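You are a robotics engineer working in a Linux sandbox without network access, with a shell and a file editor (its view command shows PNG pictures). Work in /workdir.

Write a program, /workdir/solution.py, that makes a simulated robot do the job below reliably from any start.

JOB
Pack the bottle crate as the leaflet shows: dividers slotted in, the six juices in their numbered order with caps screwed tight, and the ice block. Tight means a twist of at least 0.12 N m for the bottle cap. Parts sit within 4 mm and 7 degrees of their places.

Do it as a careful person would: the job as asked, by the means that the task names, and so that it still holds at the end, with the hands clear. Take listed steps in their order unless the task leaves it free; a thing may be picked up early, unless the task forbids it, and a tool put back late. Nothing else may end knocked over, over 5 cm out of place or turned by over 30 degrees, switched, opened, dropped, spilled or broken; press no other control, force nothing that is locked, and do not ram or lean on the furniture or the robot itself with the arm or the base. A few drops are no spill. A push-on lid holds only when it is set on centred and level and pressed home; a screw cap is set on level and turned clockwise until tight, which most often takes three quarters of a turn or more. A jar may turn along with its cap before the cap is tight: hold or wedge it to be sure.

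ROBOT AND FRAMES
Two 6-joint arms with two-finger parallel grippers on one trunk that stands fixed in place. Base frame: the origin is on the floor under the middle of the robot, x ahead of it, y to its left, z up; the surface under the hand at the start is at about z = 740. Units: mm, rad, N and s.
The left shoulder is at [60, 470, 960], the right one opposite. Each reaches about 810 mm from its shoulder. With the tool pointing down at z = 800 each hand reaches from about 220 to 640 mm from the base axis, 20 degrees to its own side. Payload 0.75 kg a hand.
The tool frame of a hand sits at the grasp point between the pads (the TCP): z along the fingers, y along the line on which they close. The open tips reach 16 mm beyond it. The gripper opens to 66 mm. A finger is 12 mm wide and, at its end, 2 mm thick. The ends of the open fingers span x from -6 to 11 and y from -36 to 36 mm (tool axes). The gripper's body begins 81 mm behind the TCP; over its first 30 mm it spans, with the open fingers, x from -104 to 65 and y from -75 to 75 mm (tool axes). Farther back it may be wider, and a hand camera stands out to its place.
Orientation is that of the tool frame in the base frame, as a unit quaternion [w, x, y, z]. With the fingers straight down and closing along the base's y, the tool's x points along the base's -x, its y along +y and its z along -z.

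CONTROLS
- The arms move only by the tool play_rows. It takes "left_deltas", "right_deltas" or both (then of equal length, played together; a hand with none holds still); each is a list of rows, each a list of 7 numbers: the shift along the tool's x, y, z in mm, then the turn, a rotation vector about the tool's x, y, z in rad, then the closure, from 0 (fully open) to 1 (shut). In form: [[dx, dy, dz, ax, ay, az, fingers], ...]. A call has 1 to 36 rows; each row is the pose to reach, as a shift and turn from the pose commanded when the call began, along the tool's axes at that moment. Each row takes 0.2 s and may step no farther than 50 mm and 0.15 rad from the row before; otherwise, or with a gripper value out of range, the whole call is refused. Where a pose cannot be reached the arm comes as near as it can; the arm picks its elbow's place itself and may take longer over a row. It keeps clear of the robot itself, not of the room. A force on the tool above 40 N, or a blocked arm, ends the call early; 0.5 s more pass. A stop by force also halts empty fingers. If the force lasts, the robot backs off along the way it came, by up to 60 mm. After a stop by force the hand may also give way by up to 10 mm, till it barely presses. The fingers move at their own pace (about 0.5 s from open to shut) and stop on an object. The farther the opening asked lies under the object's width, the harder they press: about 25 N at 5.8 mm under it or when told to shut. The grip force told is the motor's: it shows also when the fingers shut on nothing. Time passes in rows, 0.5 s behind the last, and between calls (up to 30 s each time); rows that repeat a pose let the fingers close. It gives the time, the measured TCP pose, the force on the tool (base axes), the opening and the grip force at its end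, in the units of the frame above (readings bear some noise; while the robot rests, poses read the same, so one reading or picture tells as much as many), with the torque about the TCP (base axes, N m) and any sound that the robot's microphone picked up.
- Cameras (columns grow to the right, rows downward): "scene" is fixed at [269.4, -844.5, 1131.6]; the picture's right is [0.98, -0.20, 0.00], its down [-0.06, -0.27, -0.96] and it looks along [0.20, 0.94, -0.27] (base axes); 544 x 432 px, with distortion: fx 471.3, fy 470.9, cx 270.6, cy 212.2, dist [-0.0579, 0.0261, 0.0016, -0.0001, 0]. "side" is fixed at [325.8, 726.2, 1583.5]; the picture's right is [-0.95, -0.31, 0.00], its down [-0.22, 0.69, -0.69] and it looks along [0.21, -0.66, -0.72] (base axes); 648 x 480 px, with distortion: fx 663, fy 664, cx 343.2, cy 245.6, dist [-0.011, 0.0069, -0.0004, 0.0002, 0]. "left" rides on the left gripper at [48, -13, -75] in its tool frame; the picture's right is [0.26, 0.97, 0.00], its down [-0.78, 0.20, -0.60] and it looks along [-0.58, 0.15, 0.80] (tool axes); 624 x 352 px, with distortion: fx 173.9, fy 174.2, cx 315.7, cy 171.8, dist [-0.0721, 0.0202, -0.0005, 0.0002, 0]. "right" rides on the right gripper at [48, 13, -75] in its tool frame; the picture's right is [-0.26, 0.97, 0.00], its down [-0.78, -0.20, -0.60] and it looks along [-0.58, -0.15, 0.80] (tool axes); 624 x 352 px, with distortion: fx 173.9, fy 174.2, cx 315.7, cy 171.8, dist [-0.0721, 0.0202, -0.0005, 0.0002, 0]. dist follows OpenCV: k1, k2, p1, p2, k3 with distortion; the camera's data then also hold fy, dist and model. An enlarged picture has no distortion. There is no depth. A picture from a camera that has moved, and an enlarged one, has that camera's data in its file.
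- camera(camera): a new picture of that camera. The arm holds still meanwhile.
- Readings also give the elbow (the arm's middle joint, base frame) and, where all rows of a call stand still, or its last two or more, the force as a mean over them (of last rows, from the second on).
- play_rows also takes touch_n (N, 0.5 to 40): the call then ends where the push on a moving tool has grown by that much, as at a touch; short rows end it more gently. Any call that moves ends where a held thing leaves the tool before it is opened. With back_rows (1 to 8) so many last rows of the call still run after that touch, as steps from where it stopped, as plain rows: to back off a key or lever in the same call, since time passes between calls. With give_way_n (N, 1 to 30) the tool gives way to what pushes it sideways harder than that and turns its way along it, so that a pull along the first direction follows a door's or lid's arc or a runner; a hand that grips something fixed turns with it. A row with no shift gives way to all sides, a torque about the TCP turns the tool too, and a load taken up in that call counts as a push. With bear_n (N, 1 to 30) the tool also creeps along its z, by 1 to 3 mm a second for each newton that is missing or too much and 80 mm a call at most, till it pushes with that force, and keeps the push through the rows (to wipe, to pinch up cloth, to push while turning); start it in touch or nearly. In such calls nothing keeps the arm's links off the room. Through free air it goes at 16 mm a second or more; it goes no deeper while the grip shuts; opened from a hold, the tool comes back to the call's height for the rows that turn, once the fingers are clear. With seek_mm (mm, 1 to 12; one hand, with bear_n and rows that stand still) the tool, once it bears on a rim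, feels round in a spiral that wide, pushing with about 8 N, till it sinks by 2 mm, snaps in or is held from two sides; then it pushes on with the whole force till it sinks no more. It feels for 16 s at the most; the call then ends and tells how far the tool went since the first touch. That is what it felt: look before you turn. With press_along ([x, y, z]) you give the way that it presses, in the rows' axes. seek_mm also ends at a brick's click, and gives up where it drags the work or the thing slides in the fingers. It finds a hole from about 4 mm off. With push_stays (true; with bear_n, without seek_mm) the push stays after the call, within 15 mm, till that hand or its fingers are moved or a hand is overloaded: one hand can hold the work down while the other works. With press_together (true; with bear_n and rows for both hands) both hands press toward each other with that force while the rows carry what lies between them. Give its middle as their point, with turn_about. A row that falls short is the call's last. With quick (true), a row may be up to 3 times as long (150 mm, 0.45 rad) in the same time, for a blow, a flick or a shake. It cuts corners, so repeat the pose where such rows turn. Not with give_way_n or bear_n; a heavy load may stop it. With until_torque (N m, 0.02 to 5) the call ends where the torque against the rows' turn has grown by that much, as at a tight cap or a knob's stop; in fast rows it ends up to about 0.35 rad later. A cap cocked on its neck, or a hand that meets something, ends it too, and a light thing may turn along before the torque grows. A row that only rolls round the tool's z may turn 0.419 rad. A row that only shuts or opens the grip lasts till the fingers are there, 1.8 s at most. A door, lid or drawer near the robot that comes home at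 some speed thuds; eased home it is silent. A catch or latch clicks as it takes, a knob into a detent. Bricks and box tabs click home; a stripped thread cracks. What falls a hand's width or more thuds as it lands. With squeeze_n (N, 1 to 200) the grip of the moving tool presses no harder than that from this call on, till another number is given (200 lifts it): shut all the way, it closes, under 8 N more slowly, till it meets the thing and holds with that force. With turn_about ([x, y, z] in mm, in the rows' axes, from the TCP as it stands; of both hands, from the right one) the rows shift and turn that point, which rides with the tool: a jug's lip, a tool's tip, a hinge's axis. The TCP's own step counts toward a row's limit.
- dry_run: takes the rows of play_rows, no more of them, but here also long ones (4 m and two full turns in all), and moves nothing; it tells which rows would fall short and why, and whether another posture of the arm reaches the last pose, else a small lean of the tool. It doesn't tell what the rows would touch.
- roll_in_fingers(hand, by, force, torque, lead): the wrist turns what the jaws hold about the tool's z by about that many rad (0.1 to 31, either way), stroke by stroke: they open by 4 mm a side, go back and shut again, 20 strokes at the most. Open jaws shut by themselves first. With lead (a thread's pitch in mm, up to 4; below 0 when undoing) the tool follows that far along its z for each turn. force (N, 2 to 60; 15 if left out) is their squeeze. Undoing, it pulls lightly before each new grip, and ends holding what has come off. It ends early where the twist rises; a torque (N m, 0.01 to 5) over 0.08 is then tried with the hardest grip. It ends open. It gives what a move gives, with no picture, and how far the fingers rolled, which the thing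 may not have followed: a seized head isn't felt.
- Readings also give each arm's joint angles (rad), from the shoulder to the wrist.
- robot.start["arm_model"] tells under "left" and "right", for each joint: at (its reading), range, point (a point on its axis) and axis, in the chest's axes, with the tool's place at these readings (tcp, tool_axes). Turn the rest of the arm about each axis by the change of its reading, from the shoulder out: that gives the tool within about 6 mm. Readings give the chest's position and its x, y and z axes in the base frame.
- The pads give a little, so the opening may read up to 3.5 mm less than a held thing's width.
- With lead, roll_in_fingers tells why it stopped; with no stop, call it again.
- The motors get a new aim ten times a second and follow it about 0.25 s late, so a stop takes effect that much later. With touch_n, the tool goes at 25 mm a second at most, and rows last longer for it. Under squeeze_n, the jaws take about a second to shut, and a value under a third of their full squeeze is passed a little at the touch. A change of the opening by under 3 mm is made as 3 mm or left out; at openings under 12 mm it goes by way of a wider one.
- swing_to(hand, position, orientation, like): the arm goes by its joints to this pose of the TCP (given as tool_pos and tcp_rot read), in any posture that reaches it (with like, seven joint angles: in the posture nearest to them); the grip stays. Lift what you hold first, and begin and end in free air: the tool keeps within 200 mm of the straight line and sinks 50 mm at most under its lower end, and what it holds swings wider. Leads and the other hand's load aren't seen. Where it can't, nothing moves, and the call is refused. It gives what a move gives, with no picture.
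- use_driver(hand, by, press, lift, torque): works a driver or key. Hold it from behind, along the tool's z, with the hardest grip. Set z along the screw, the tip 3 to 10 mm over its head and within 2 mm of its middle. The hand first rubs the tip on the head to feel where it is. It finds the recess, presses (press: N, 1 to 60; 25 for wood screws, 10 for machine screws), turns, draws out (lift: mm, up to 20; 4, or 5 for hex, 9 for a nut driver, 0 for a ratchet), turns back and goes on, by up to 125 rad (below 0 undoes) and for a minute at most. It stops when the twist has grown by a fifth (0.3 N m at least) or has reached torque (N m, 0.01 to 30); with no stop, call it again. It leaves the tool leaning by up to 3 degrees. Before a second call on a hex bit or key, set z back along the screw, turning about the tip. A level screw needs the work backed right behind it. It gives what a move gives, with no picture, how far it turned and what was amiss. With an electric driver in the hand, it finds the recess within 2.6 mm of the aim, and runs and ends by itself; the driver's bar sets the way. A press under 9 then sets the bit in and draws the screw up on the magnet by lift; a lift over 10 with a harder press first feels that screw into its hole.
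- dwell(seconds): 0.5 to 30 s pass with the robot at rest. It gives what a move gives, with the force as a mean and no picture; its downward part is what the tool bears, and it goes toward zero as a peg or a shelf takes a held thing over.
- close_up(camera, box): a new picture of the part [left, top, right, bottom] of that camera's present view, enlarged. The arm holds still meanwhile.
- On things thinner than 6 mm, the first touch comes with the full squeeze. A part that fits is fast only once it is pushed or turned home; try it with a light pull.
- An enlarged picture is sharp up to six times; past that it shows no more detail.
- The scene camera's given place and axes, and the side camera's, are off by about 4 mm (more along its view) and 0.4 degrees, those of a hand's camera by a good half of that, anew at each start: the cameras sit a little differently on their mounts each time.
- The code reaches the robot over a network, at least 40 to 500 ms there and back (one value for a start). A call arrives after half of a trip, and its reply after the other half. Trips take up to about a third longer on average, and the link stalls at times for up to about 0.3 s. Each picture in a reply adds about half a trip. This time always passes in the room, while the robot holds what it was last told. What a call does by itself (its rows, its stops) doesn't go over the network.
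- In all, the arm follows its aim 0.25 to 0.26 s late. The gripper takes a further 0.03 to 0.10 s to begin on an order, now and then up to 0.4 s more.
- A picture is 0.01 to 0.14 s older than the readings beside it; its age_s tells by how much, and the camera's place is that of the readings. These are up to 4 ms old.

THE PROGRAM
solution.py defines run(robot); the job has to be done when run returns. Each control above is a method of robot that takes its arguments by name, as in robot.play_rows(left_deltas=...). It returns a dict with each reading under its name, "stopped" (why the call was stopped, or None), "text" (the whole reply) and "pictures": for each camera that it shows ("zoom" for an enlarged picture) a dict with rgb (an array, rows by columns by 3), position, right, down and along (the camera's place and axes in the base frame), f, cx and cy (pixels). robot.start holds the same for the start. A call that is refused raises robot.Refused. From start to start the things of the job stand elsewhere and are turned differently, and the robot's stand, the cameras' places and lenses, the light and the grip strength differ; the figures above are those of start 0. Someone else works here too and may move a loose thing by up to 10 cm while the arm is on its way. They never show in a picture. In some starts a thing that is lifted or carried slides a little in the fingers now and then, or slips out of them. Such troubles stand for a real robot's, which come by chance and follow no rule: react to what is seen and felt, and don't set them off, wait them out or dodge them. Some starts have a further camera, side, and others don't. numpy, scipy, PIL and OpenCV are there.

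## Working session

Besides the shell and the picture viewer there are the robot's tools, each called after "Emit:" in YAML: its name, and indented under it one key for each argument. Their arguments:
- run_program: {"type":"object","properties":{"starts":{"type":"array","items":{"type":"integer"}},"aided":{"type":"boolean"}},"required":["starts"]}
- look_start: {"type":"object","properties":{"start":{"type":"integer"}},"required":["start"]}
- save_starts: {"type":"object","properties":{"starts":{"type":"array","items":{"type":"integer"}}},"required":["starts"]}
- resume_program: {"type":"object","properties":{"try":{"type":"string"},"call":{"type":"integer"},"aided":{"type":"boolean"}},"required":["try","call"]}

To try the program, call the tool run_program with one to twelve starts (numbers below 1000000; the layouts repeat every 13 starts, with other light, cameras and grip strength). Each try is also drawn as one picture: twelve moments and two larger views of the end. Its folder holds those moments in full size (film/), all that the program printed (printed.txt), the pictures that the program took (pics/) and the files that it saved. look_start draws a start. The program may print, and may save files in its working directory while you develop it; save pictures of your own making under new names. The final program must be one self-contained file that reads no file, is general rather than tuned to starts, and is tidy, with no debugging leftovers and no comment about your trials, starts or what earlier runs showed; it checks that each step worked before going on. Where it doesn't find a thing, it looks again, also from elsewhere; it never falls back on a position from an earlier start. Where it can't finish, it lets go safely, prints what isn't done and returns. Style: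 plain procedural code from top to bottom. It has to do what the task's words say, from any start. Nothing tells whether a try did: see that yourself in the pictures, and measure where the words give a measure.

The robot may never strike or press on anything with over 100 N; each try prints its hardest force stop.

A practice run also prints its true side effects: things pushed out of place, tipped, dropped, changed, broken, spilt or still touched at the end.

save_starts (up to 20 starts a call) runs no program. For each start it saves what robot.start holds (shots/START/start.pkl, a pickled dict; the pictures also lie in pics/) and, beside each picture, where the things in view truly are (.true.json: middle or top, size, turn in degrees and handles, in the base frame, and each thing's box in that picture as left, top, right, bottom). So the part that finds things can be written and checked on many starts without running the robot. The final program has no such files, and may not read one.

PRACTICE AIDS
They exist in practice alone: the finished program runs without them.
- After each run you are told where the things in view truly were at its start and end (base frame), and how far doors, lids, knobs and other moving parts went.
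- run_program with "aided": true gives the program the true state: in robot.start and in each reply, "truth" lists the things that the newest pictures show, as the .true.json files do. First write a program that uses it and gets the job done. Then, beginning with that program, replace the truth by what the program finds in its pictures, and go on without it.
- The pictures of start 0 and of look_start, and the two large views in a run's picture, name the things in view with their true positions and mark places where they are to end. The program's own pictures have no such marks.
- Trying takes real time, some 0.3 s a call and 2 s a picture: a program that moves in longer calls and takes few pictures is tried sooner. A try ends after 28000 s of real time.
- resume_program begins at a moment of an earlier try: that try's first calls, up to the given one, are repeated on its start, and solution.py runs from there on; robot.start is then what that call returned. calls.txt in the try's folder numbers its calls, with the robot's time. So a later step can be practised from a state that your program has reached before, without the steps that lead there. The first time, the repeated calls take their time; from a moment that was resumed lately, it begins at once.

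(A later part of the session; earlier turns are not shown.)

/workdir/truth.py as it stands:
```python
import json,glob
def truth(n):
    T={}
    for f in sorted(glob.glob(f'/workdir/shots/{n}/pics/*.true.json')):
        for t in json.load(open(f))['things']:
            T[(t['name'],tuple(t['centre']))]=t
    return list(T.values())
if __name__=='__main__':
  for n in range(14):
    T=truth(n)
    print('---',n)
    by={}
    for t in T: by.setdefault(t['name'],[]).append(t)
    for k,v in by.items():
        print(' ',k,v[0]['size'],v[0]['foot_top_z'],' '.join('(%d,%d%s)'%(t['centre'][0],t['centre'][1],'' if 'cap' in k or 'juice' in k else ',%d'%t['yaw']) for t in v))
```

View /workdir/m.png

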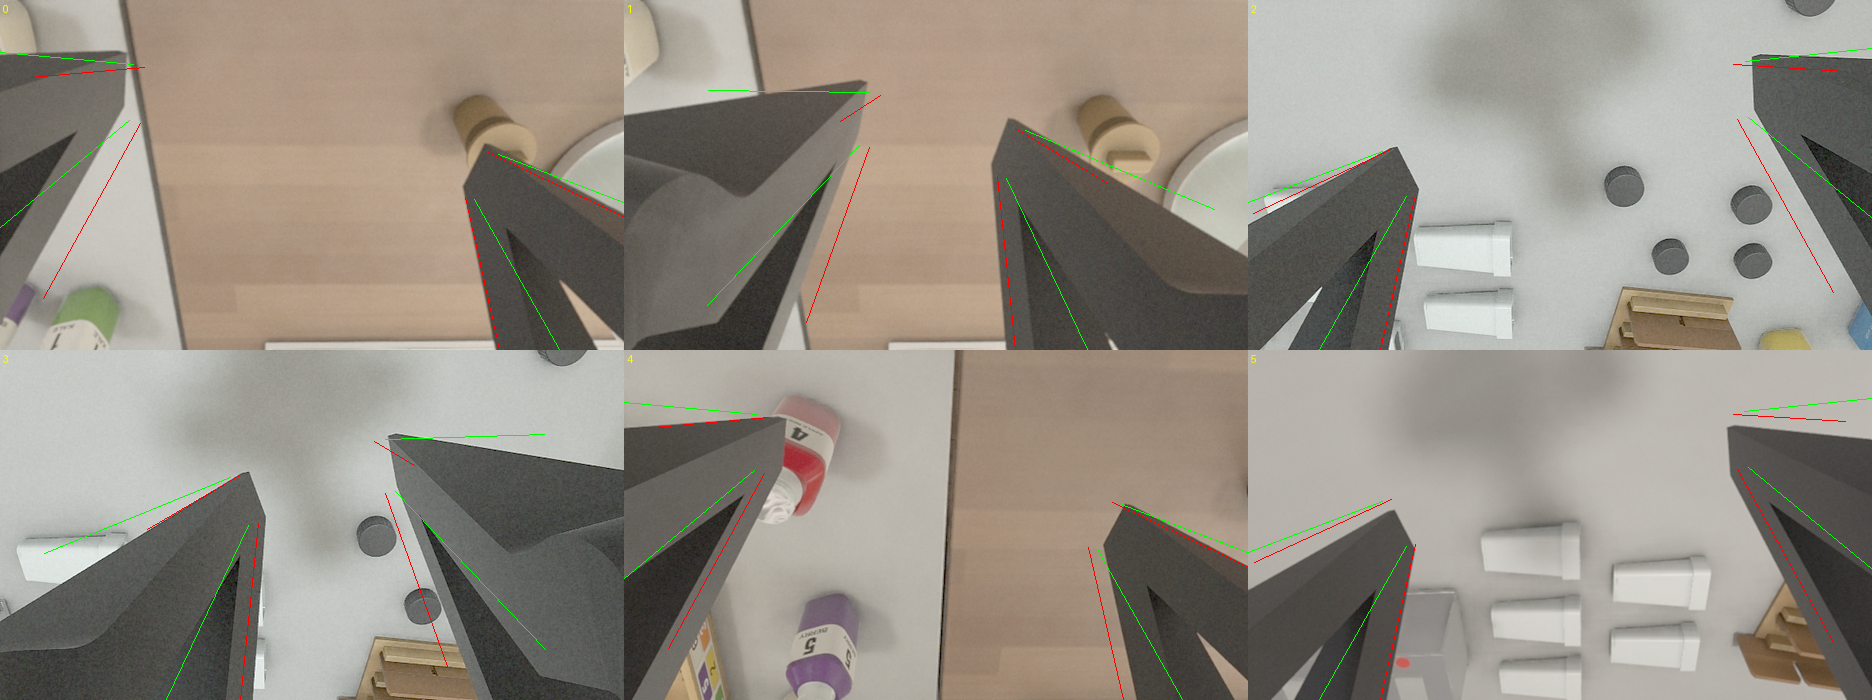

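```bash
cd /workdir; ls; ls src dev runs; cat src/p1_base.py; cat src/p2_shapes.py
```

```text
dev
dump.py
dump2.py
m.png
mont.py
pics
runs
shots
solution.py
src
start0
truth.py
dev:
004_start0.pkl
004_start13.pkl
__pycache__
c1.py
exp.py
f1.py
fit1.py
fit2.py
fit3.py
g1.py
g2.py
grid.py
kin.py
lib.py
vis0.py

runs:
002_start0
003_start0
004_start0
004_start13
005_start0
006_start0
007_start0
008_start10
008_start11
008_start12
008_start14
008_start15
008_start16
008_start17
008_start18
008_start19
008_start7
008_start8
008_start9

src:
p1_base.py
p2_shapes.py
p3_fit.py
"""Pack the juice crate: dividers, bottles, caps and ice block, in the leaflet's order.

Lengths are in mm, angles in rad, poses are 4 x 4 matrices in the base frame.
"""
import math

import cv2
import numpy as np
from scipy.spatial.transform import Rotation

cv2.setNumThreads(1)


class Trouble(Exception):
    """A step did not work out."""


# ---------------------------------------------------------------- geometry

PI = math.pi
DEG = PI / 180


def rot_y(a):
    c, s = math.cos(a), math.sin(a)
    return np.array([[c, 0, s], [0, 1, 0], [-s, 0, c]])


def rot_z(a):
    c, s = math.cos(a), math.sin(a)
    return np.array([[c, -s, 0], [s, c, 0], [0, 0, 1]])


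def rot(vector):
    return cv2.Rodrigues(np.asarray(vector, float))[0]


def rotvec(R):
    v = np.array([R[2, 1] - R[1, 2], R[0, 2] - R[2, 0], R[1, 0] - R[0, 1]]) / 2
    s, c = math.sqrt(v @ v), (R[0, 0] + R[1, 1] + R[2, 2] - 1) / 2
    if c < -0.9:
        return Rotation.from_matrix(R[:3, :3]).as_rotvec()
    return v if s < 1e-9 else v * (math.atan2(s, c) / s)


def pose(R=None, p=(0, 0, 0)):
    T = np.eye(4)
    T[:3, 3] = p
    if R is not None:
        T[:3, :3] = R
    return T


def shift(x, y, z):
    return pose(None, (x, y, z))


def upright(x, y, z, yaw=0.0):
    return pose(rot_z(yaw), (x, y, z))


def inv(T):
    return pose(T[:3, :3].T, -T[:3, :3].T @ T[:3, 3])


def apply(T, P):
    return np.asarray(P, float) @ T[:3, :3].T + T[:3, 3]


def nudge(T, step, pivot):
    """T turned by step[3:] about the pivot and shifted by step[:3]."""
    R = rot(step[3:])
    return pose(R, pivot + step[:3] - R @ pivot) @ T


def between(A, B, f):
    return pose(A[:3, :3] @ rot(f * rotvec(A[:3, :3].T @ B[:3, :3])), A[:3, 3] + f * (B[:3, 3] - A[:3, 3]))


def norm(v):
    return float(np.linalg.norm(v))


def wrap(a, period=2 * PI):
    return (a + period / 2) % period - period / 2


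def yaw_of(T):
    return math.atan2(T[1, 0] - T[0, 1], T[0, 0] + T[1, 1])


def tilt_of(T):
    return math.acos(min(1.0, T[2, 2]))


def angle_between(A, B):
    return norm(rotvec(A[:3, :3].T @ B[:3, :3]))


def tool_at(p, heading=0.0, lean=0.0):
    """A tool that points down and leans its fingers toward the heading, its camera behind them."""
    return pose(rot_z(heading) @ rot_y(PI - lean), p)


# ---------------------------------------------------------------- the arms' kinematics

SIDE = {"left": 1.0, "right": -1.0}
OTHER = {"left": "right", "right": "left"}
SHOULDER = {hand: np.array([60.0, 470.0 * s, 960.0]) for hand, s in SIDE.items()}
UPPER, BEND, FORE, WRIST = 305.85, 0.19595, 300.0, 199.7
Q_LOW = np.array([-2.9, -1.7, 0.1, -2.9, -1.7, -2.9])
Q_HIGH = np.array([2.9, 1.19, 3.0, 2.9, 2.12, 2.9])
REACH = 599.0
OPENING = 66.0
TIP = 16.0


def chain(hand, q):
    """Tool pose, elbow and wrist at the six joint angles."""
    s = -SIDE[hand]
    waist = rot_z(s * q[0])
    elbow = SHOULDER[hand] + waist @ rot_y(q[1] + BEND)[:, 2] * UPPER
    fore = waist @ rot_y(q[1] + q[2])
    wrist = elbow + fore[:, 2] * FORE
    R = fore @ rot_z(s * q[3]) @ rot_y(q[4]) @ rot_z(s * q[5])
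    return pose(R, wrist + R[:, 2] * WRIST), elbow, wrist


def forward(hand, q):
    return chain(hand, q)[0]


def inverse(hand, T, reach=REACH):
    """Joint angles for a tool pose, with the wrist bent downward; None if there are none."""
    s = -SIDE[hand]
    d = T[:3, 3] - T[:3, 2] * WRIST - SHOULDER[hand]
    out = math.hypot(d[0], d[1])
    span = math.hypot(out, d[2])
    if span > reach or out < 130:
        return None
    heading = math.atan2(d[1], d[0])
    bend = math.acos(min(1.0, (span ** 2 - UPPER ** 2 - FORE ** 2) / (2 * UPPER * FORE)))
    upper = math.atan2(out, d[2]) - math.atan2(FORE * math.sin(bend), UPPER + FORE * math.cos(bend))
    M = (rot_z(heading) @ rot_y(upper + bend)).T @ T[:3, :3]
    q = np.array([s * heading, upper - BEND, bend + BEND, s * math.atan2(M[1, 2], M[0, 2]),
                  math.acos(max(-1.0, min(1.0, M[2, 2]))), s * math.atan2(M[2, 1], -M[2, 0])])
    return q if reach > REACH or ((q > Q_LOW).all() and (q < Q_HIGH).all()) else None


# ---------------------------------------------------------------- the things' shapes
# Each thing's frame lies in the middle of its foot, z up. The crate has its ice
# compartment toward +x and its label toward -y.

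TABLE = 740.0
FLOOR = 6.0
CELLS = {n + 1: (-72.0 + 56 * (n % 3), -28.0 + 56 * (n // 3)) for n in range(6)}
SEATS = {"long": [upright(-16, 0, FLOOR)],
         "short": [upright(-44, 0, FLOOR, PI / 2), upright(12, 0, FLOOR, PI / 2)],
         "ice": [upright(85, 0, FLOOR, PI / 2)]}
RACK_SLOTS = {"short a": -36.0, "short b": 0.0, "long": 36.0}
HALF_LENGTH = {"long": 81.5, "short": 53.5, "ice": 50.0}
HEIGHT = {"crate": 66.0, "long": 58.0, "short": 58.0, "bottle": 128.0, "cap": 16.0, "ice": 88.0, "rack": 22.0}
CAP_RADIUS = 16.5
NECK_RADIUS = 13.6


def block(x0, x1, y0, y1, z0, z1):
    return [[x0, y0, z0], [x1, y1, z1]]


def centred(hx, hy, z0, z1):
    return block(-hx, hx, -hy, hy, z0, z1)


RAILS = [block(-50, 50, y + s * 5.5 - 3, y + s * 5.5 + 3, 6, 22) for y in RACK_SLOTS.values() for s in (-1, 1)]
SOLIDS = {kind: np.array(blocks, float) for kind, blocks in {
    "crate": [block(-106, 106, -62, -54, 0, 66), block(-106, 106, 54, 62, 0, 66), block(-106, -98, -62, 62, 0, 66),
              block(98, 106, -62, 62, 0, 66), block(66, 72, -62, 62, 0, 66), centred(106, 62, 0, FLOOR)],
    "rack": [centred(60, 54, 0, 6)] + RAILS,
    "long": [centred(81.5, 2, 0, 58)],
    "short": [centred(53.5, 2, 0, 58)],
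    "ice": [centred(49, 10, 0, 87)],
    "bottle": [centred(23.5, 16, 0, 96), centred(16, 23.5, 0, 96), centred(20.5, 20.5, 0, 96), centred(14, 14, 96, 106),
               centred(12.4, 5, 96, 128), centred(5, 12.4, 96, 128), centred(9.5, 9.5, 96, 128)],
    "cap": [centred(15, 6.3, 0, 16), centred(6.3, 15, 0, 16), centred(11.5, 11.5, 0, 16)],
}.items()}

# Slices of a finger: from z, to z, half width, inner face, outer face (beyond the half opening).
FINGER = [(8, 16, 7.5, 0, 5.5), (0, 8, 10, 0.8, 9), (-12, 0, 14, 1.6, 15), (-28, -12, 19.5, 2.8, 21),
          (-60, -28, 28, 4.4, 28), (-78, -60, 22, 7, 28)]
FINGER_X = 2.5


def finger_blocks(width):
    return np.array([block(FINGER_X - hx, FINGER_X + hx, *sorted((s * (width / 2 + a), s * (width / 2 + b))), z0, z1)
                     for z0, z1, hx, a, b in FINGER for s in (-1, 1)])


def segment(a, b, step=3.0):
    """Points along a straight edge, each followed by the edge's direction."""
    a, b = np.array(a, float), np.array(b, float)
    n = max(1, int(norm(b - a) / step))
    return np.c_[a + (np.arange(n)[:, None] + 0.5) / n * (b - a), np.tile((b - a) / norm(b - a), (n, 1))]


def outline(half, radius, z, step=2.5):
    """Points round a level square with rounded corners (a circle if half == radius)."""
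    core, parts = half - radius, []
    n = max(2, int(radius * PI / 2 / step))
    for k in range(4):
        a = (np.arange(n) + 0.5) / n * PI / 2
        arc = np.c_[core + radius * np.cos(a), core + radius * np.sin(a), np.full(n, z), -np.sin(a), np.cos(a), np.zeros(n)]
        part = np.vstack([arc, segment((half, -core, z), (half, core, z), step)]) if core else arc
        parts.append((part.reshape(-1, 3) @ rot_z(k * PI / 2).T).reshape(-1, 6))
    return np.vstack(parts)


def facing(edge, eye, rise=0.0):
    """The part of an outline whose wall, sloping inward by rise, is turned to the eye."""
    normal = np.c_[edge[:, 4], -edge[:, 3], np.full(len(edge), rise)]
    sight = eye - edge[:, :3]
    return edge[(normal * sight).sum(1) > 0.06 * np.linalg.norm(sight, axis=1)]


def rounded_silhouette(a, b, radius, eye, outward=(), step=2.5):
    """Where the eye's rays graze a cylinder from a to b, on the side given by the outward directions."""
    a, b = np.array(a, float), np.array(b, float)
    axis = (b - a) / norm(b - a)
    to_eye = eye - a - axis * ((eye - a) @ axis)
    if norm(to_eye) < 1.05 * radius:
        return []
    u, c = to_eye / norm(to_eye), radius / norm(to_eye)
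    normals = [c * u + s * math.sqrt(1 - c * c) * np.cross(axis, u) for s in (-1, 1)]
    return [segment(a + radius * n, b + radius * n, step) for n in normals if all(n @ o >= 0 for o in outward)]


def box_edges(lo, hi, step=3.0, margin=2.0):
    parts = []
    for i in range(3):
        if hi[i] - lo[i] > 3 * margin:
            for u in (lo, hi):
                for v in (lo, hi):
                    a = np.zeros(3)
                    a[(i + 1) % 3], a[(i + 2) % 3] = u[(i + 1) % 3], v[(i + 2) % 3]
                    parts.append(segment(a + np.eye(3)[i] * (lo[i] + margin), a + np.eye(3)[i] * (hi[i] - margin), step))
    return parts


def plate_edges(kind):
    h, parts = HALF_LENGTH[kind], []
    slots, z0, z1 = ((-28, 28), 30, 54) if kind == "long" else ((0,), 4, 28)
    stops = [-h] + list(slots) + [h]
    broken = [(a + 5, b - 5) for a, b in zip(stops, stops[1:])]
    for y in (-2, 2):
        parts += [segment((a, y, 58), (b, y, 58)) for a, b in (broken if kind == "long" else [(4 - h, h - 4)])]
        parts += [segment((a, y, 0), (b, y, 0)) for a, b in (broken if kind == "short" else [(4 - h, h - 4)])]
        parts += [segment((x, y, 4), (x, y, 54), 2.0) for x in (-h, h)]
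    return parts


def crate_edges():
    parts = box_edges((-106, -62, 0), (106, 62, 66))
    parts += [segment((-96, y, 66), (96, y, 66)) for y in (-54, 54)]
    return parts + [segment((x, -52, 66), (x, 52, 66)) for x in (-98, 66, 72, 98)]


def rack_edges():
    parts = box_edges((-60, -54, 0), (60, 54, 6))
    return parts + [segment((lo[0] + 2, y, 22), (hi[0] - 2, y, 22), 5.0) for lo, hi in RAILS for y in (lo[1], hi[1])]


SHARP_EDGES = {"crate": np.vstack(crate_edges()), "rack": np.vstack(rack_edges()),
               "long": np.vstack(plate_edges("long")), "short": np.vstack(plate_edges("short"))}
BODY_CORNER = 10.0
BOTTLE_RINGS = [(outline(23.0, 9.0, 0.5), -1.0), (outline(24.2, BODY_CORNER, 48.0), 0.0), (outline(24.2, BODY_CORNER, 85.0), 0.0),
                (outline(24.0, BODY_CORNER, 96.0), 1.0)]
NECK_TOP = outline(13.0, 13.0, 127.7, 1.5)
CAP_TOP, CAP_FOOT = outline(16.2, 16.2, 15.7, 1.5), outline(16.4, 16.4, 0.2, 1.5)
ICE_ROUND = 5.0


def edges_of(kind, eye):
    """Edge points of a thing as seen from the eye, both in the thing's frame."""
    if kind in SHARP_EDGES:
        return SHARP_EDGES[kind]
    if kind == "cap":
        return np.vstack([CAP_TOP, facing(CAP_FOOT, eye)] + rounded_silhouette((0, 0, 1), (0, 0, 15), CAP_RADIUS, eye, (), 1.5))
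    if kind == "bottle":
        parts = [NECK_TOP] + [facing(ring, eye, rise) for ring, rise in BOTTLE_RINGS]
        parts += rounded_silhouette((0, 0, 111), (0, 0, 126), NECK_RADIUS, eye)
        c = 24 - BODY_CORNER
        for x in (-1, 1):
            for y in (-1, 1):
                parts += rounded_silhouette((c * x, c * y, 5), (c * x, c * y, 94), BODY_CORNER, eye, ((x, 0, 0), (0, y, 0)))
        return np.vstack(parts)
    half, middle, axes, parts = np.array([50, 11, 44]) - ICE_ROUND, np.array([0, 0, 44]), np.eye(3), []
    for i in range(3):
        for s in (-1, 1):
            for t in (-1, 1):
                u, v = s * axes[(i + 1) % 3], t * axes[(i + 2) % 3]
                a = middle + (u + v) * half
                parts += rounded_silhouette(a - axes[i] * half, a + axes[i] * half, ICE_ROUND, eye, (u, v), 2.0)
    return np.vstack(parts)
```

```bash
cd /workdir; cat src/p3_fit.py; cat dev/lib.py; cat dev/exp.py; cat solution.py; cat dev/f1.py
```

```text
# ---------------------------------------------------------------- fitting shapes to pictures
# A view is a picture with its camera's pose "T"; a thing has a "kind" and a pose "T".
# Both carry "slack": how far (mm, rad) the fit may shift and turn them.

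STANDING = (8, 8, 0.3, 0.002, 0.002, 0.15)
LOOSE = (8, 8, 8, 0.15, 0.15, 0.15)
FIXED = (0.01,) * 3 + (1e-4,) * 3
CALIBRATED = (1.2, 1.2, 1.2, 0.004, 0.004, 0.004)
UNCALIBRATED = (12, 12, 12, 0.07, 0.07, 0.07)


def pixels(view, P):
    Y = apply(inv(view["T"]), P)
    return Y[..., :2] / np.maximum(Y[..., 2:], 1.0) * view["f"] + view["c"], Y


def in_frame(view, u, Y, margin=3):
    h, w = view["rgb"].shape[:2]
    return (Y[..., 2] > 20) & (u[..., 0] > margin) & (u[..., 0] < w - 1 - margin) & (u[..., 1] > margin) & (u[..., 1] < h - 1 - margin)


def lookup(image, u):
    u = np.asarray(u, np.float32)
    return cv2.remap(image, u[..., 0], u[..., 1], cv2.INTER_LINEAR, borderValue=0)


def gradients(view):
    if "gradients" not in view:
        soft = np.log(cv2.GaussianBlur(view["rgb"].astype(np.float32), (0, 0), 0.8) + 25)
        view["gradients"] = cv2.Sobel(soft, cv2.CV_32F, 1, 0) / 8, cv2.Sobel(soft, cv2.CV_32F, 0, 1) / 8
    return view["gradients"]


def hidden(P, eye, T, blocks, shrink=0.3):
    """Which points have one of the blocks between them and the eye."""
    back = inv(T)
    P = apply(back, P)[:, None]
    d = apply(back, eye) - P
    d[np.abs(d) < 1e-9] = 1e-9
    a, b = (blocks[:, 0] + shrink - P) / d, (blocks[:, 1] - shrink - P) / d
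    enter, leave = np.minimum(a, b).max(2), np.maximum(a, b).min(2)
    return ((leave > np.maximum(enter, 0)) & (enter < 1)).any(1)


def unhidden(view, P, others):
    """Which points lie in the picture, behind neither the hands nor the other things."""
    eye = view["T"][:3, 3]
    seen = in_frame(view, *pixels(view, P))
    for T, blocks in view["hands"]:
        seen[seen] = ~hidden(P[seen], eye, view["T"] @ T, blocks, -1.0)
    if seen.any():
        middle = P.mean(0)
        ray, size = middle - eye, np.linalg.norm(P - middle, axis=1).max()
        for other in others:
            d = apply(other["T"], (0, 0, HEIGHT[other["kind"]] / 2)) - eye
            if norm(d - ray * np.clip(d @ ray / (ray @ ray), 0, 1)) < size + np.abs(SOLIDS[other["kind"]]).max() * 1.2:
                seen[seen] = ~hidden(P[seen], eye, other["T"], SOLIDS[other["kind"]])
    return seen


def seen_edges(view, thing, others):
    edges = thing["edges"] if "edges" in thing else edges_of(thing["kind"], apply(inv(thing["T"]), view["T"][:3, 3]))
    return edges[unhidden(view, apply(thing["T"], edges[:, :3]), others)]


def project_edges(view, T, edges):
    P = apply(T, edges[:, :3])
    u, Y = pixels(view, P)
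    t = pixels(view, P + 0.5 * edges[:, 3:] @ T[:3, :3].T)[0] - u
    t /= np.linalg.norm(t, axis=1, keepdims=True) + 1e-9
    return P, Y, u, np.c_[-t[:, 1], t[:, 0]]


def match_edges(view, u, n, reach):
    """Distance along each normal to the likeliest edge of that direction, and that edge's strength."""
    s = np.arange(-reach, reach + 0.01, 0.5 if reach < 7 else 1.0)
    gx, gy = (lookup(g, u[:, None] + s[None, :, None] * n[:, None]) for g in gradients(view))
    nx, ny = n[:, None, :1].astype(np.float32), n[:, None, 1:].astype(np.float32)
    across, along = np.linalg.norm(gx * nx + gy * ny, axis=2), np.linalg.norm(gy * nx - gx * ny, axis=2)
    strength = np.maximum(across - along, 0)
    strength[:, 1:-1] *= (across[:, 1:-1] >= across[:, :-2]) & (across[:, 1:-1] > across[:, 2:])
    strength[:, [0, -1]] = 0
    merit = np.minimum(strength, 0.05 + 0.1 * strength) * np.exp(-0.5 * (s / (0.7 * reach)) ** 2)
    i, j = np.arange(len(u)), np.clip(merit.argmax(1), 1, len(s) - 2)
    curve = np.minimum(across[i, j - 1] - 2 * across[i, j] + across[i, j + 1], -1e-9)
    return s[j] + (s[1] - s[0]) * np.clip(0.5 * (across[i, j - 1] - across[i, j + 1]) / curve, -1, 1), strength[i, j]


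def fit(views, things, others=(), reaches=(10, 8, 6, 4, 3, 2.5, 2.5)):
    """Move views and things, within their slack, till the things' edges lie on the pictures' edges.

    Each thing gets a "score" (the share of its visible edges that was found), a "count" of
    visible edge points and a "spread" (the uncertainty of its pose).
    """
    items = list(views) + list(things)
    others = [t for t in things if t["kind"] in SOLIDS] + [o for o in others if all(o.get("name") != t.get("name") for t in things)]
    pivots = [apply(v["T"], (0, 0, 90)) for v in views] + [apply(t["T"], (0, 0, HEIGHT.get(t["kind"], 0) / 2)) for t in things]
    prior = 1 / np.concatenate([item["slack"] for item in items]) ** 2
    moved, edges = np.zeros(len(prior)), {}
    for turn, reach in enumerate(reaches):
        rows, errors, weights, owners = [], [], [], []
        for i, view in enumerate(views):
            for k, thing in enumerate(things, len(views)):
                if turn % 3 == 0:
                    edges[i, k] = seen_edges(view, thing, others)
                if len(edges[i, k]) < 3:
                    continue
                P, Y, u, n = project_edges(view, thing["T"], edges[i, k])
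                error, strength = match_edges(view, u, n, reach)
                G = (np.c_[n, -(n * Y[:, :2]).sum(1) / Y[:, 2]] * view["f"] / Y[:, 2:]) @ view["T"][:3, :3].T
                J = np.zeros((len(P), len(prior)))
                J[:, 6 * i:6 * i + 6] = -np.c_[G, np.cross(P - pivots[i], G)]
                J[:, 6 * k:6 * k + 6] = np.c_[G, np.cross(P - pivots[k], G)]
                rows.append(J)
                errors.append(error)
                weights.append(np.clip((strength - 0.005) / 0.012, 0, 1))
                owners.append(np.full(len(P), k))
        if not rows:
            for thing in things:
                thing.update(score=0.0, count=0, spread=np.array(thing["slack"], float))
            return
        J, error, weight, owner = np.vstack(rows), np.concatenate(errors), np.concatenate(weights), np.concatenate(owners)
        step = np.zeros(len(prior))
        for scale in (0.6, 0.45, 0.35, 0.3):
            w = 0.5 * weight / (1 + ((error - J @ step) / (scale * reach + 0.3)) ** 2) ** 2
            H = (J.T * w) @ J + np.diag(prior)
            step = np.linalg.solve(H, (J.T * w) @ error - prior * moved)
        moved += step
        for k, item in enumerate(items):
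            item["T"] = nudge(item["T"], step[6 * k:6 * k + 6], pivots[k])
            pivots[k] = pivots[k] + step[6 * k:6 * k + 3]
    found = weight * (np.abs(error - J @ step) < 1.3)
    spread = np.sqrt(np.diag(np.linalg.inv(H)))
    for k, thing in enumerate(things, len(views)):
        count = int((owner == k).sum())
        thing.update(score=float(found[owner == k].sum() / max(count, 20)), count=count, spread=spread[6 * k:6 * k + 6])


def edge_maps(view, blur):
    """Edge strength for eight directions, smeared so that a near miss counts."""
    if ("maps", blur) not in view:
        gx, gy = gradients(view)
        xx, xy, yy = (cv2.transform(p, np.ones((1, 3))) for p in (gx * gx, gx * gy, gy * gy))
        maps = []
        for a in np.arange(8) * PI / 8:
            across = np.maximum(xx * math.cos(a) ** 2 + xy * math.sin(2 * a) + yy * math.sin(a) ** 2, 0)
            strength = np.clip(np.sqrt(across) - 1.5 * np.sqrt(np.maximum(xx + yy - across, 0)) - 0.003, 0, 0.03) / 0.03
            strength = cv2.dilate(strength, np.ones((2 * blur - 1, 2 * blur - 1), np.uint8))
            maps.append(cv2.GaussianBlur(strength, (0, 0), blur))
        maps = np.array(maps)
        view["maps", blur] = np.pad((maps - 0.6 * maps.mean(0)).astype(np.float16), ((0, 0), (1, 1), (1, 1)))
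    return view["maps", blur]


def sweep(views, thing, radius, yaws=(0.0,), others=(), step=2.0, blur=2, keep=3, parts=None):
    """The likeliest poses of a thing, slid over the table within the radius and turned by the yaws."""
    line = np.arange(-(radius // step), radius // step + 1) * step
    grid = np.array([(x, y, 0) for x in line for y in line if x * x + y * y <= radius ** 2 + 1])
    others = [o for o in others if o.get("name") != thing.get("name")]
    found = []
    for yaw in yaws:
        T = nudge(thing["T"], np.array([0, 0, 0, 0, 0, yaw]), thing["T"][:3, 3])
        group = [dict(kind=kind, T=T @ offset) for kind, offset in parts or [(thing["kind"], np.eye(4))]]
        total, count = np.zeros(len(grid)), 0
        for view in views:
            for member in group:
                edges = seen_edges(view, member, group + others)
                edges = edges[::1 + len(edges) * len(group) // 130]
                if len(edges):
                    P, _, _, n = project_edges(view, member["T"], edges)
                    maps = edge_maps(view, blur)
                    u = np.clip(np.rint(pixels(view, grid[:, None] + P)[0]) + 1, 0, np.array(maps.shape[:0:-1]) - 1).astype(int)
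                    direction = np.rint(np.arctan2(n[:, 1], n[:, 0]) / (PI / 8)).astype(int) % 8
                    total += maps[direction, u[..., 1], u[..., 0]].sum(1, dtype=np.float32)
                    count += len(edges)
        total /= count + 20
        for _ in range(keep):
            best = total.argmax()
            found.append((total[best], shift(*grid[best]) @ T))
            total[np.linalg.norm(grid - grid[best], axis=1) < 2.5 * step] = -1
    return [T for _, T in sorted(found, key=lambda item: -item[0])[:keep]]


import glob,pickle,sys,json,time
sys.path.append('/workdir')
from mont import mont
for f in sorted(glob.glob('/workdir/src/p*.py')): exec(compile(open(f).read(),f,'exec'))
np.set_printoptions(precision=2,suppress=True,linewidth=170)
def oldview(l):
    p=l['pic'];U,_,V=np.linalg.svd(np.array([p['right'],p['down'],p['along']],float).T);T=pose(U@V,p['position'])
    v=dict(rgb=p['rgb'],f=p['f'],c=np.array([p['cx'],p['cy']]),T=T,told=T,hand=l['cam'],hands=[],slack=FIXED)
    if l['cam'] in SIDE:
        h=l['cam'];M=MOUNT0[h];v['q']=inverse(h,T@inv(M),700);v['width']=l['r'][h+'_width'];v['hands']=[(inv(M),finger_blocks(v['width']))]
    return v
MOUNT0={'left':pose(rot([-0.5436,-0.4197,1.2653]),[47.46,-12.39,-74.52]),'right':pose(rot([-0.4477,-0.5841,1.7595]),[47.29,12.31,-75.47])}
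def draw(view,things,others=(),s=1,gamma=1):
    img=view['rgb'] if gamma==1 else (255*(view['rgb']/255.)**gamma).astype(np.uint8)
    img=cv2.resize(img,None,fx=s,fy=s,interpolation=cv2.INTER_CUBIC) if s!=1 else img.copy()
    oo=[t for t in things if t['kind'] in SOLIDS]+[o for o in others if all(o.get('name')!=t.get('name') for t in things)]
    for t in things:
        e=seen_edges(view,t,oo)
        if len(e):
            u=project_edges(view,t['T'],e)[2]
            for x,y in ((u+.5)*s-.5).round().astype(int): img[y,x]=(0,255,0) if t['kind']!='bottle' else (0,255,255)
    return img
from truth import truth
KIND={'bottle crate':'crate','long divider':'long','short divider':'short','ice block':'ice','juice bottle':'bottle','bottle cap':'cap'}
def true_things(n):
    return [dict(name='t%d'%i,kind=KIND[t['name']],T=upright(t['centre'][0],t['centre'][1],t['foot_top_z'][0],t['yaw']*DEG),slack=STANDING) for i,t in enumerate(truth(n%13))]
from kin import *
LOG=[]
def cam_in_tool(robot,h): return inv(read_T(robot.start,h))@cam_T(robot.start['pictures'][h])
class S: pass
st=S(); st.cmd={}; st.grip={'left':0,'right':0}; st.r=None; st.n=0
def init(robot):
    st.r=robot.start; st.robot=robot
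    for h in SIDE: st.cmd[h]=read_T(robot.start,h)
def swing(h,T):
    q=ik(h,T,read_q(st.r,h))
    st.r=st.robot.swing_to(hand=h,position=list(T[:3,3]),orientation=quat(T),like=list(np.insert(q,2,0)))
    st.cmd[h]=T
    return st.r
def rows(h,Ts,grip=None,**kw):
    if grip is not None: st.grip[h]=grip
    B=inv(st.cmd[h]); R=[]
    for T in Ts:
        D=B@T; R.append(list(D[:3,3])+list(logr(D[:3,:3]))+[st.grip[h]])
    st.r=st.robot.play_rows(**{h+'_deltas':R},**kw)
    if st.r['stopped']:
        print('stopped:',st.r['stopped'])
        a=st.cmd[h][:3,3]; d=Ts[-1][:3,3]-a
        if np.linalg.norm(d)>1e-6:
            f=np.clip((read_T(st.r,h)[:3,3]-a)@d/(d@d),0,1); st.cmd[h]=pose(Ts[-1][:3,:3],a+f*d)
    else: st.cmd[h]=Ts[-1]
    return st.r
def line(h,T,step=30,astep=0.12,hold=0,**kw):
    A=st.cmd[h]; w=logr(A[:3,:3].T@T[:3,:3]); d=T[:3,3]-A[:3,3]
    n=max(1,int(math.ceil(max(np.linalg.norm(d)/step,np.linalg.norm(w)/astep))))
    return rows(h,[pose(A[:3,:3]@expr(w*i/n),A[:3,3]+d*i/n) for i in range(1,n+1)]+[T]*hold,**kw)
def snap(h,box=None,tag=''):
    r=st.robot.camera(camera=h) if box is None else st.robot.close_up(camera=h,box=[int(b) for b in box])
    p=list(r['pictures'].values())[0]
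    LOG.append(dict(cam=h,pic=p,r={k:v for k,v in st.r.items() if k not in('pictures',)},cmd=dict(st.cmd),tag=tag,truth=r.get('truth')))
    return p
def save(): pickle.dump(LOG,open('log.pkl','wb'))
def proj(p,X):
    C=inv(cam_T(p)); Y=np.asarray(X,float)@C[:3,:3].T+C[:3,3]
    x=Y[...,:2]/Y[...,2:]
    if 'dist' in p:
        k=p['dist']; r2=(x**2).sum(-1,keepdims=True); x=x*(1+k[0]*r2+k[1]*r2*r2)
    return x*p['f']+[p['cx'],p['cy']]
def rep(h,tag=''):
    r=st.r; D=read_T(r,h)
    print(tag,'t',r['t'],'pos',r[h+'_tool_pos'],'err',(D[:3,3]-st.cmd[h][:3,3]).round(1),np.degrees(logr(D[:3,:3]@st.cmd[h][:3,:3].T)).round(1),'F',r[h+'_contact_force'],'M',r[h+'_moment'],'w',r[h+'_width'],'g',r[h+'_grip_force'],[ (k,v) for k,v in r.items() if 'sound' in k])
import builtins
_f=open('out.txt','w')
def print(*a,**k): builtins.print(*a,**k,file=_f,flush=True)
np.set_printoptions(precision=1,suppress=True,linewidth=170)
def fine_q(r,h):
    q=read_q(r,h);p=np.array(r[h+'_tool_pos']);T=fk(h,q)
    J=np.array([(fk(h,q+d)[:3,3]-T[:3,3])/1e-4 for d in np.eye(6)*1e-4]).T
    return q+J.T@np.linalg.solve(J@J.T+np.eye(3)*1e4,p-T[:3,3])
OFF={'left':np.array([-0.4,2.9,-5.4,3.1,3.8,0])/1000,'right':np.array([-19.85,0,-1.44,57.84,3.52,35])/1000}
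st.load={'left':0,'right':0}
def torque(h,q):
    T,e,w=fk(h,q,True);s=shoulder(h);u=(w-s)[:2];u/=np.linalg.norm(u)
    r=lambda p,o:float((p-o)[:2]@u)
    c=w+T[:3,2]*70;t=T[:3,3];m=st.load[h]
    return 9.81e-3*np.array([.88*r(e,s)+.4*r(w,s)+.9*r(c,s)+m*r(t,s),.4*r(w,e)+.9*r(c,e)+m*r(t,e)])
def band(h,q):
    g=torque(h,q)
    mid=np.array([0,2.55*g[0],2.1*g[1],0,1.5,0]); half=np.array([1.5,1.5*g[0],1.6*g[1],3,3,2.5])
    return mid/1000,half/1000
def trueT(h): return fk(h,fine_q(st.r,h)+OFF[h])
def follow(h,Ts,grip=None,**kw):
    q=fine_q(st.r,h);qc=ik(h,st.cmd[h],q);mid,half=band(h,q)
    s=np.clip((qc-q+mid)/half,-1,1);out=[]
    for T in Ts:
        qn=ik(h,T,q+OFF[h])-OFF[h];s=np.clip(s+(qn-q)/0.0015,-1,1);q=qn
        mid,half=band(h,q);c=q-mid+s*half;c[2]=max(c[2],BEND+0.1);out.append(fk(h,c))
    return rows(h,out,grip=grip,**kw)
def go(h,T,step=25,**kw):
    A=trueT(h);w=logr(A[:3,:3].T@T[:3,:3]); d=T[:3,3]-A[:3,3]
    n=max(1,int(math.ceil(max(np.linalg.norm(d)/step,np.linalg.norm(w)/0.1))))
    return follow(h,[pose(A[:3,:3]@expr(w*i/n),A[:3,3]+d*i/n) for i in range(1,n+1)],**kw)
def jump(h,T):
    q=ik(h,T,read_q(st.r,h))-OFF[h]; swing(h,fk(h,q-band(h,q)[0]))
def say(h,T,tag=''):
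    A=trueT(h);r=st.r;print(tag,'t',r['t'],'err',A[:3,3]-T[:3,3],np.degrees(logr(A[:3,:3]@T[:3,:3].T)),'dq',(fine_q(r,h)+OFF[h]-ik(h,T,read_q(r,h)))*1000,'F',r[h+'_contact_force'],'w',r[h+'_width'],'g',r[h+'_grip_force'])
def up(T,z): return pose(None,[0,0,z])@T
def mv(T,v): return pose(None,v)@T
import sys; sys.path.insert(0,'/workdir/dev')
from exp import *
def view(h,X,az,lean,dist,roll=0):
    C=cam_in_tool(st.robot,h);R=tool([0,0,0],az,lean,roll);ray=np.array([0,-0.5,1.0]); ray*=dist/np.linalg.norm(ray)
    return pose(R[:3,:3],np.array(X)-(R@C@np.append(ray,1))[:3])
def run(robot):
    init(robot)
    for h in SIDE:
        T=st.cmd[h].copy();T[2,3]=max(T[2,3],1050);line(h,T)
    for h in SIDE:
        s=SIDE[h];swing(h,tool([260,430*s,1070],-0.25*s))
    snap('scene');
    for h in SIDE:
        s=SIDE[h]
        for x,y,az,lean in ((360,330,0,0),(610,330,-0.1,0.3),(610,90,-0.5,0.45),(360,90,-0.3,0)):
            T=view(h,[x,y*s,740],az*s,lean,400)
            print(T[:3,3],ik(h,T))
            jump(h,T);snap(h,[123,0,507,216],'survey')
        swing(h,tool([260,430*s,1070],-0.25*s));snap(h,[215,100,415,212],tag='fing')
        rows(h,[st.cmd[h]]*2,grip=0.6);snap(h,[215,100,415,212],tag='fing')
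    save()
from lib import *
ims=[]
for n in (14,10):
    L=pickle.load(open(f'../runs/008_start{n}/log.pkl','rb'))
    for l in L:
        if l['tag']=='fing' and (n==14 or l['r'][l['cam']+'_width']>60):
            v=oldview(l);img=(255*(v['rgb']/255.)**0.5).astype(np.uint8);h=l['cam'];Tt=v['T']@inv(MOUNT0[h]);w=v['width']
            for s in(-1,1):
                for x0,x1 in((5.5,17),(-5.5,-17)):
                    for a,b in((0,3.6),(2,18)):
                        u=pixels(v,apply(Tt,[[2.5+x0,s*(w/2+a),16],[2.5+x1,s*(w/2+b),-20]]))[0].round().astype(int)
                        cv2.line(img,tuple(u[0]),tuple(u[1]),(0,255,0) if a else (255,0,0),1)
            ims.append(img)
mont(ims,'../m.png',3)
```

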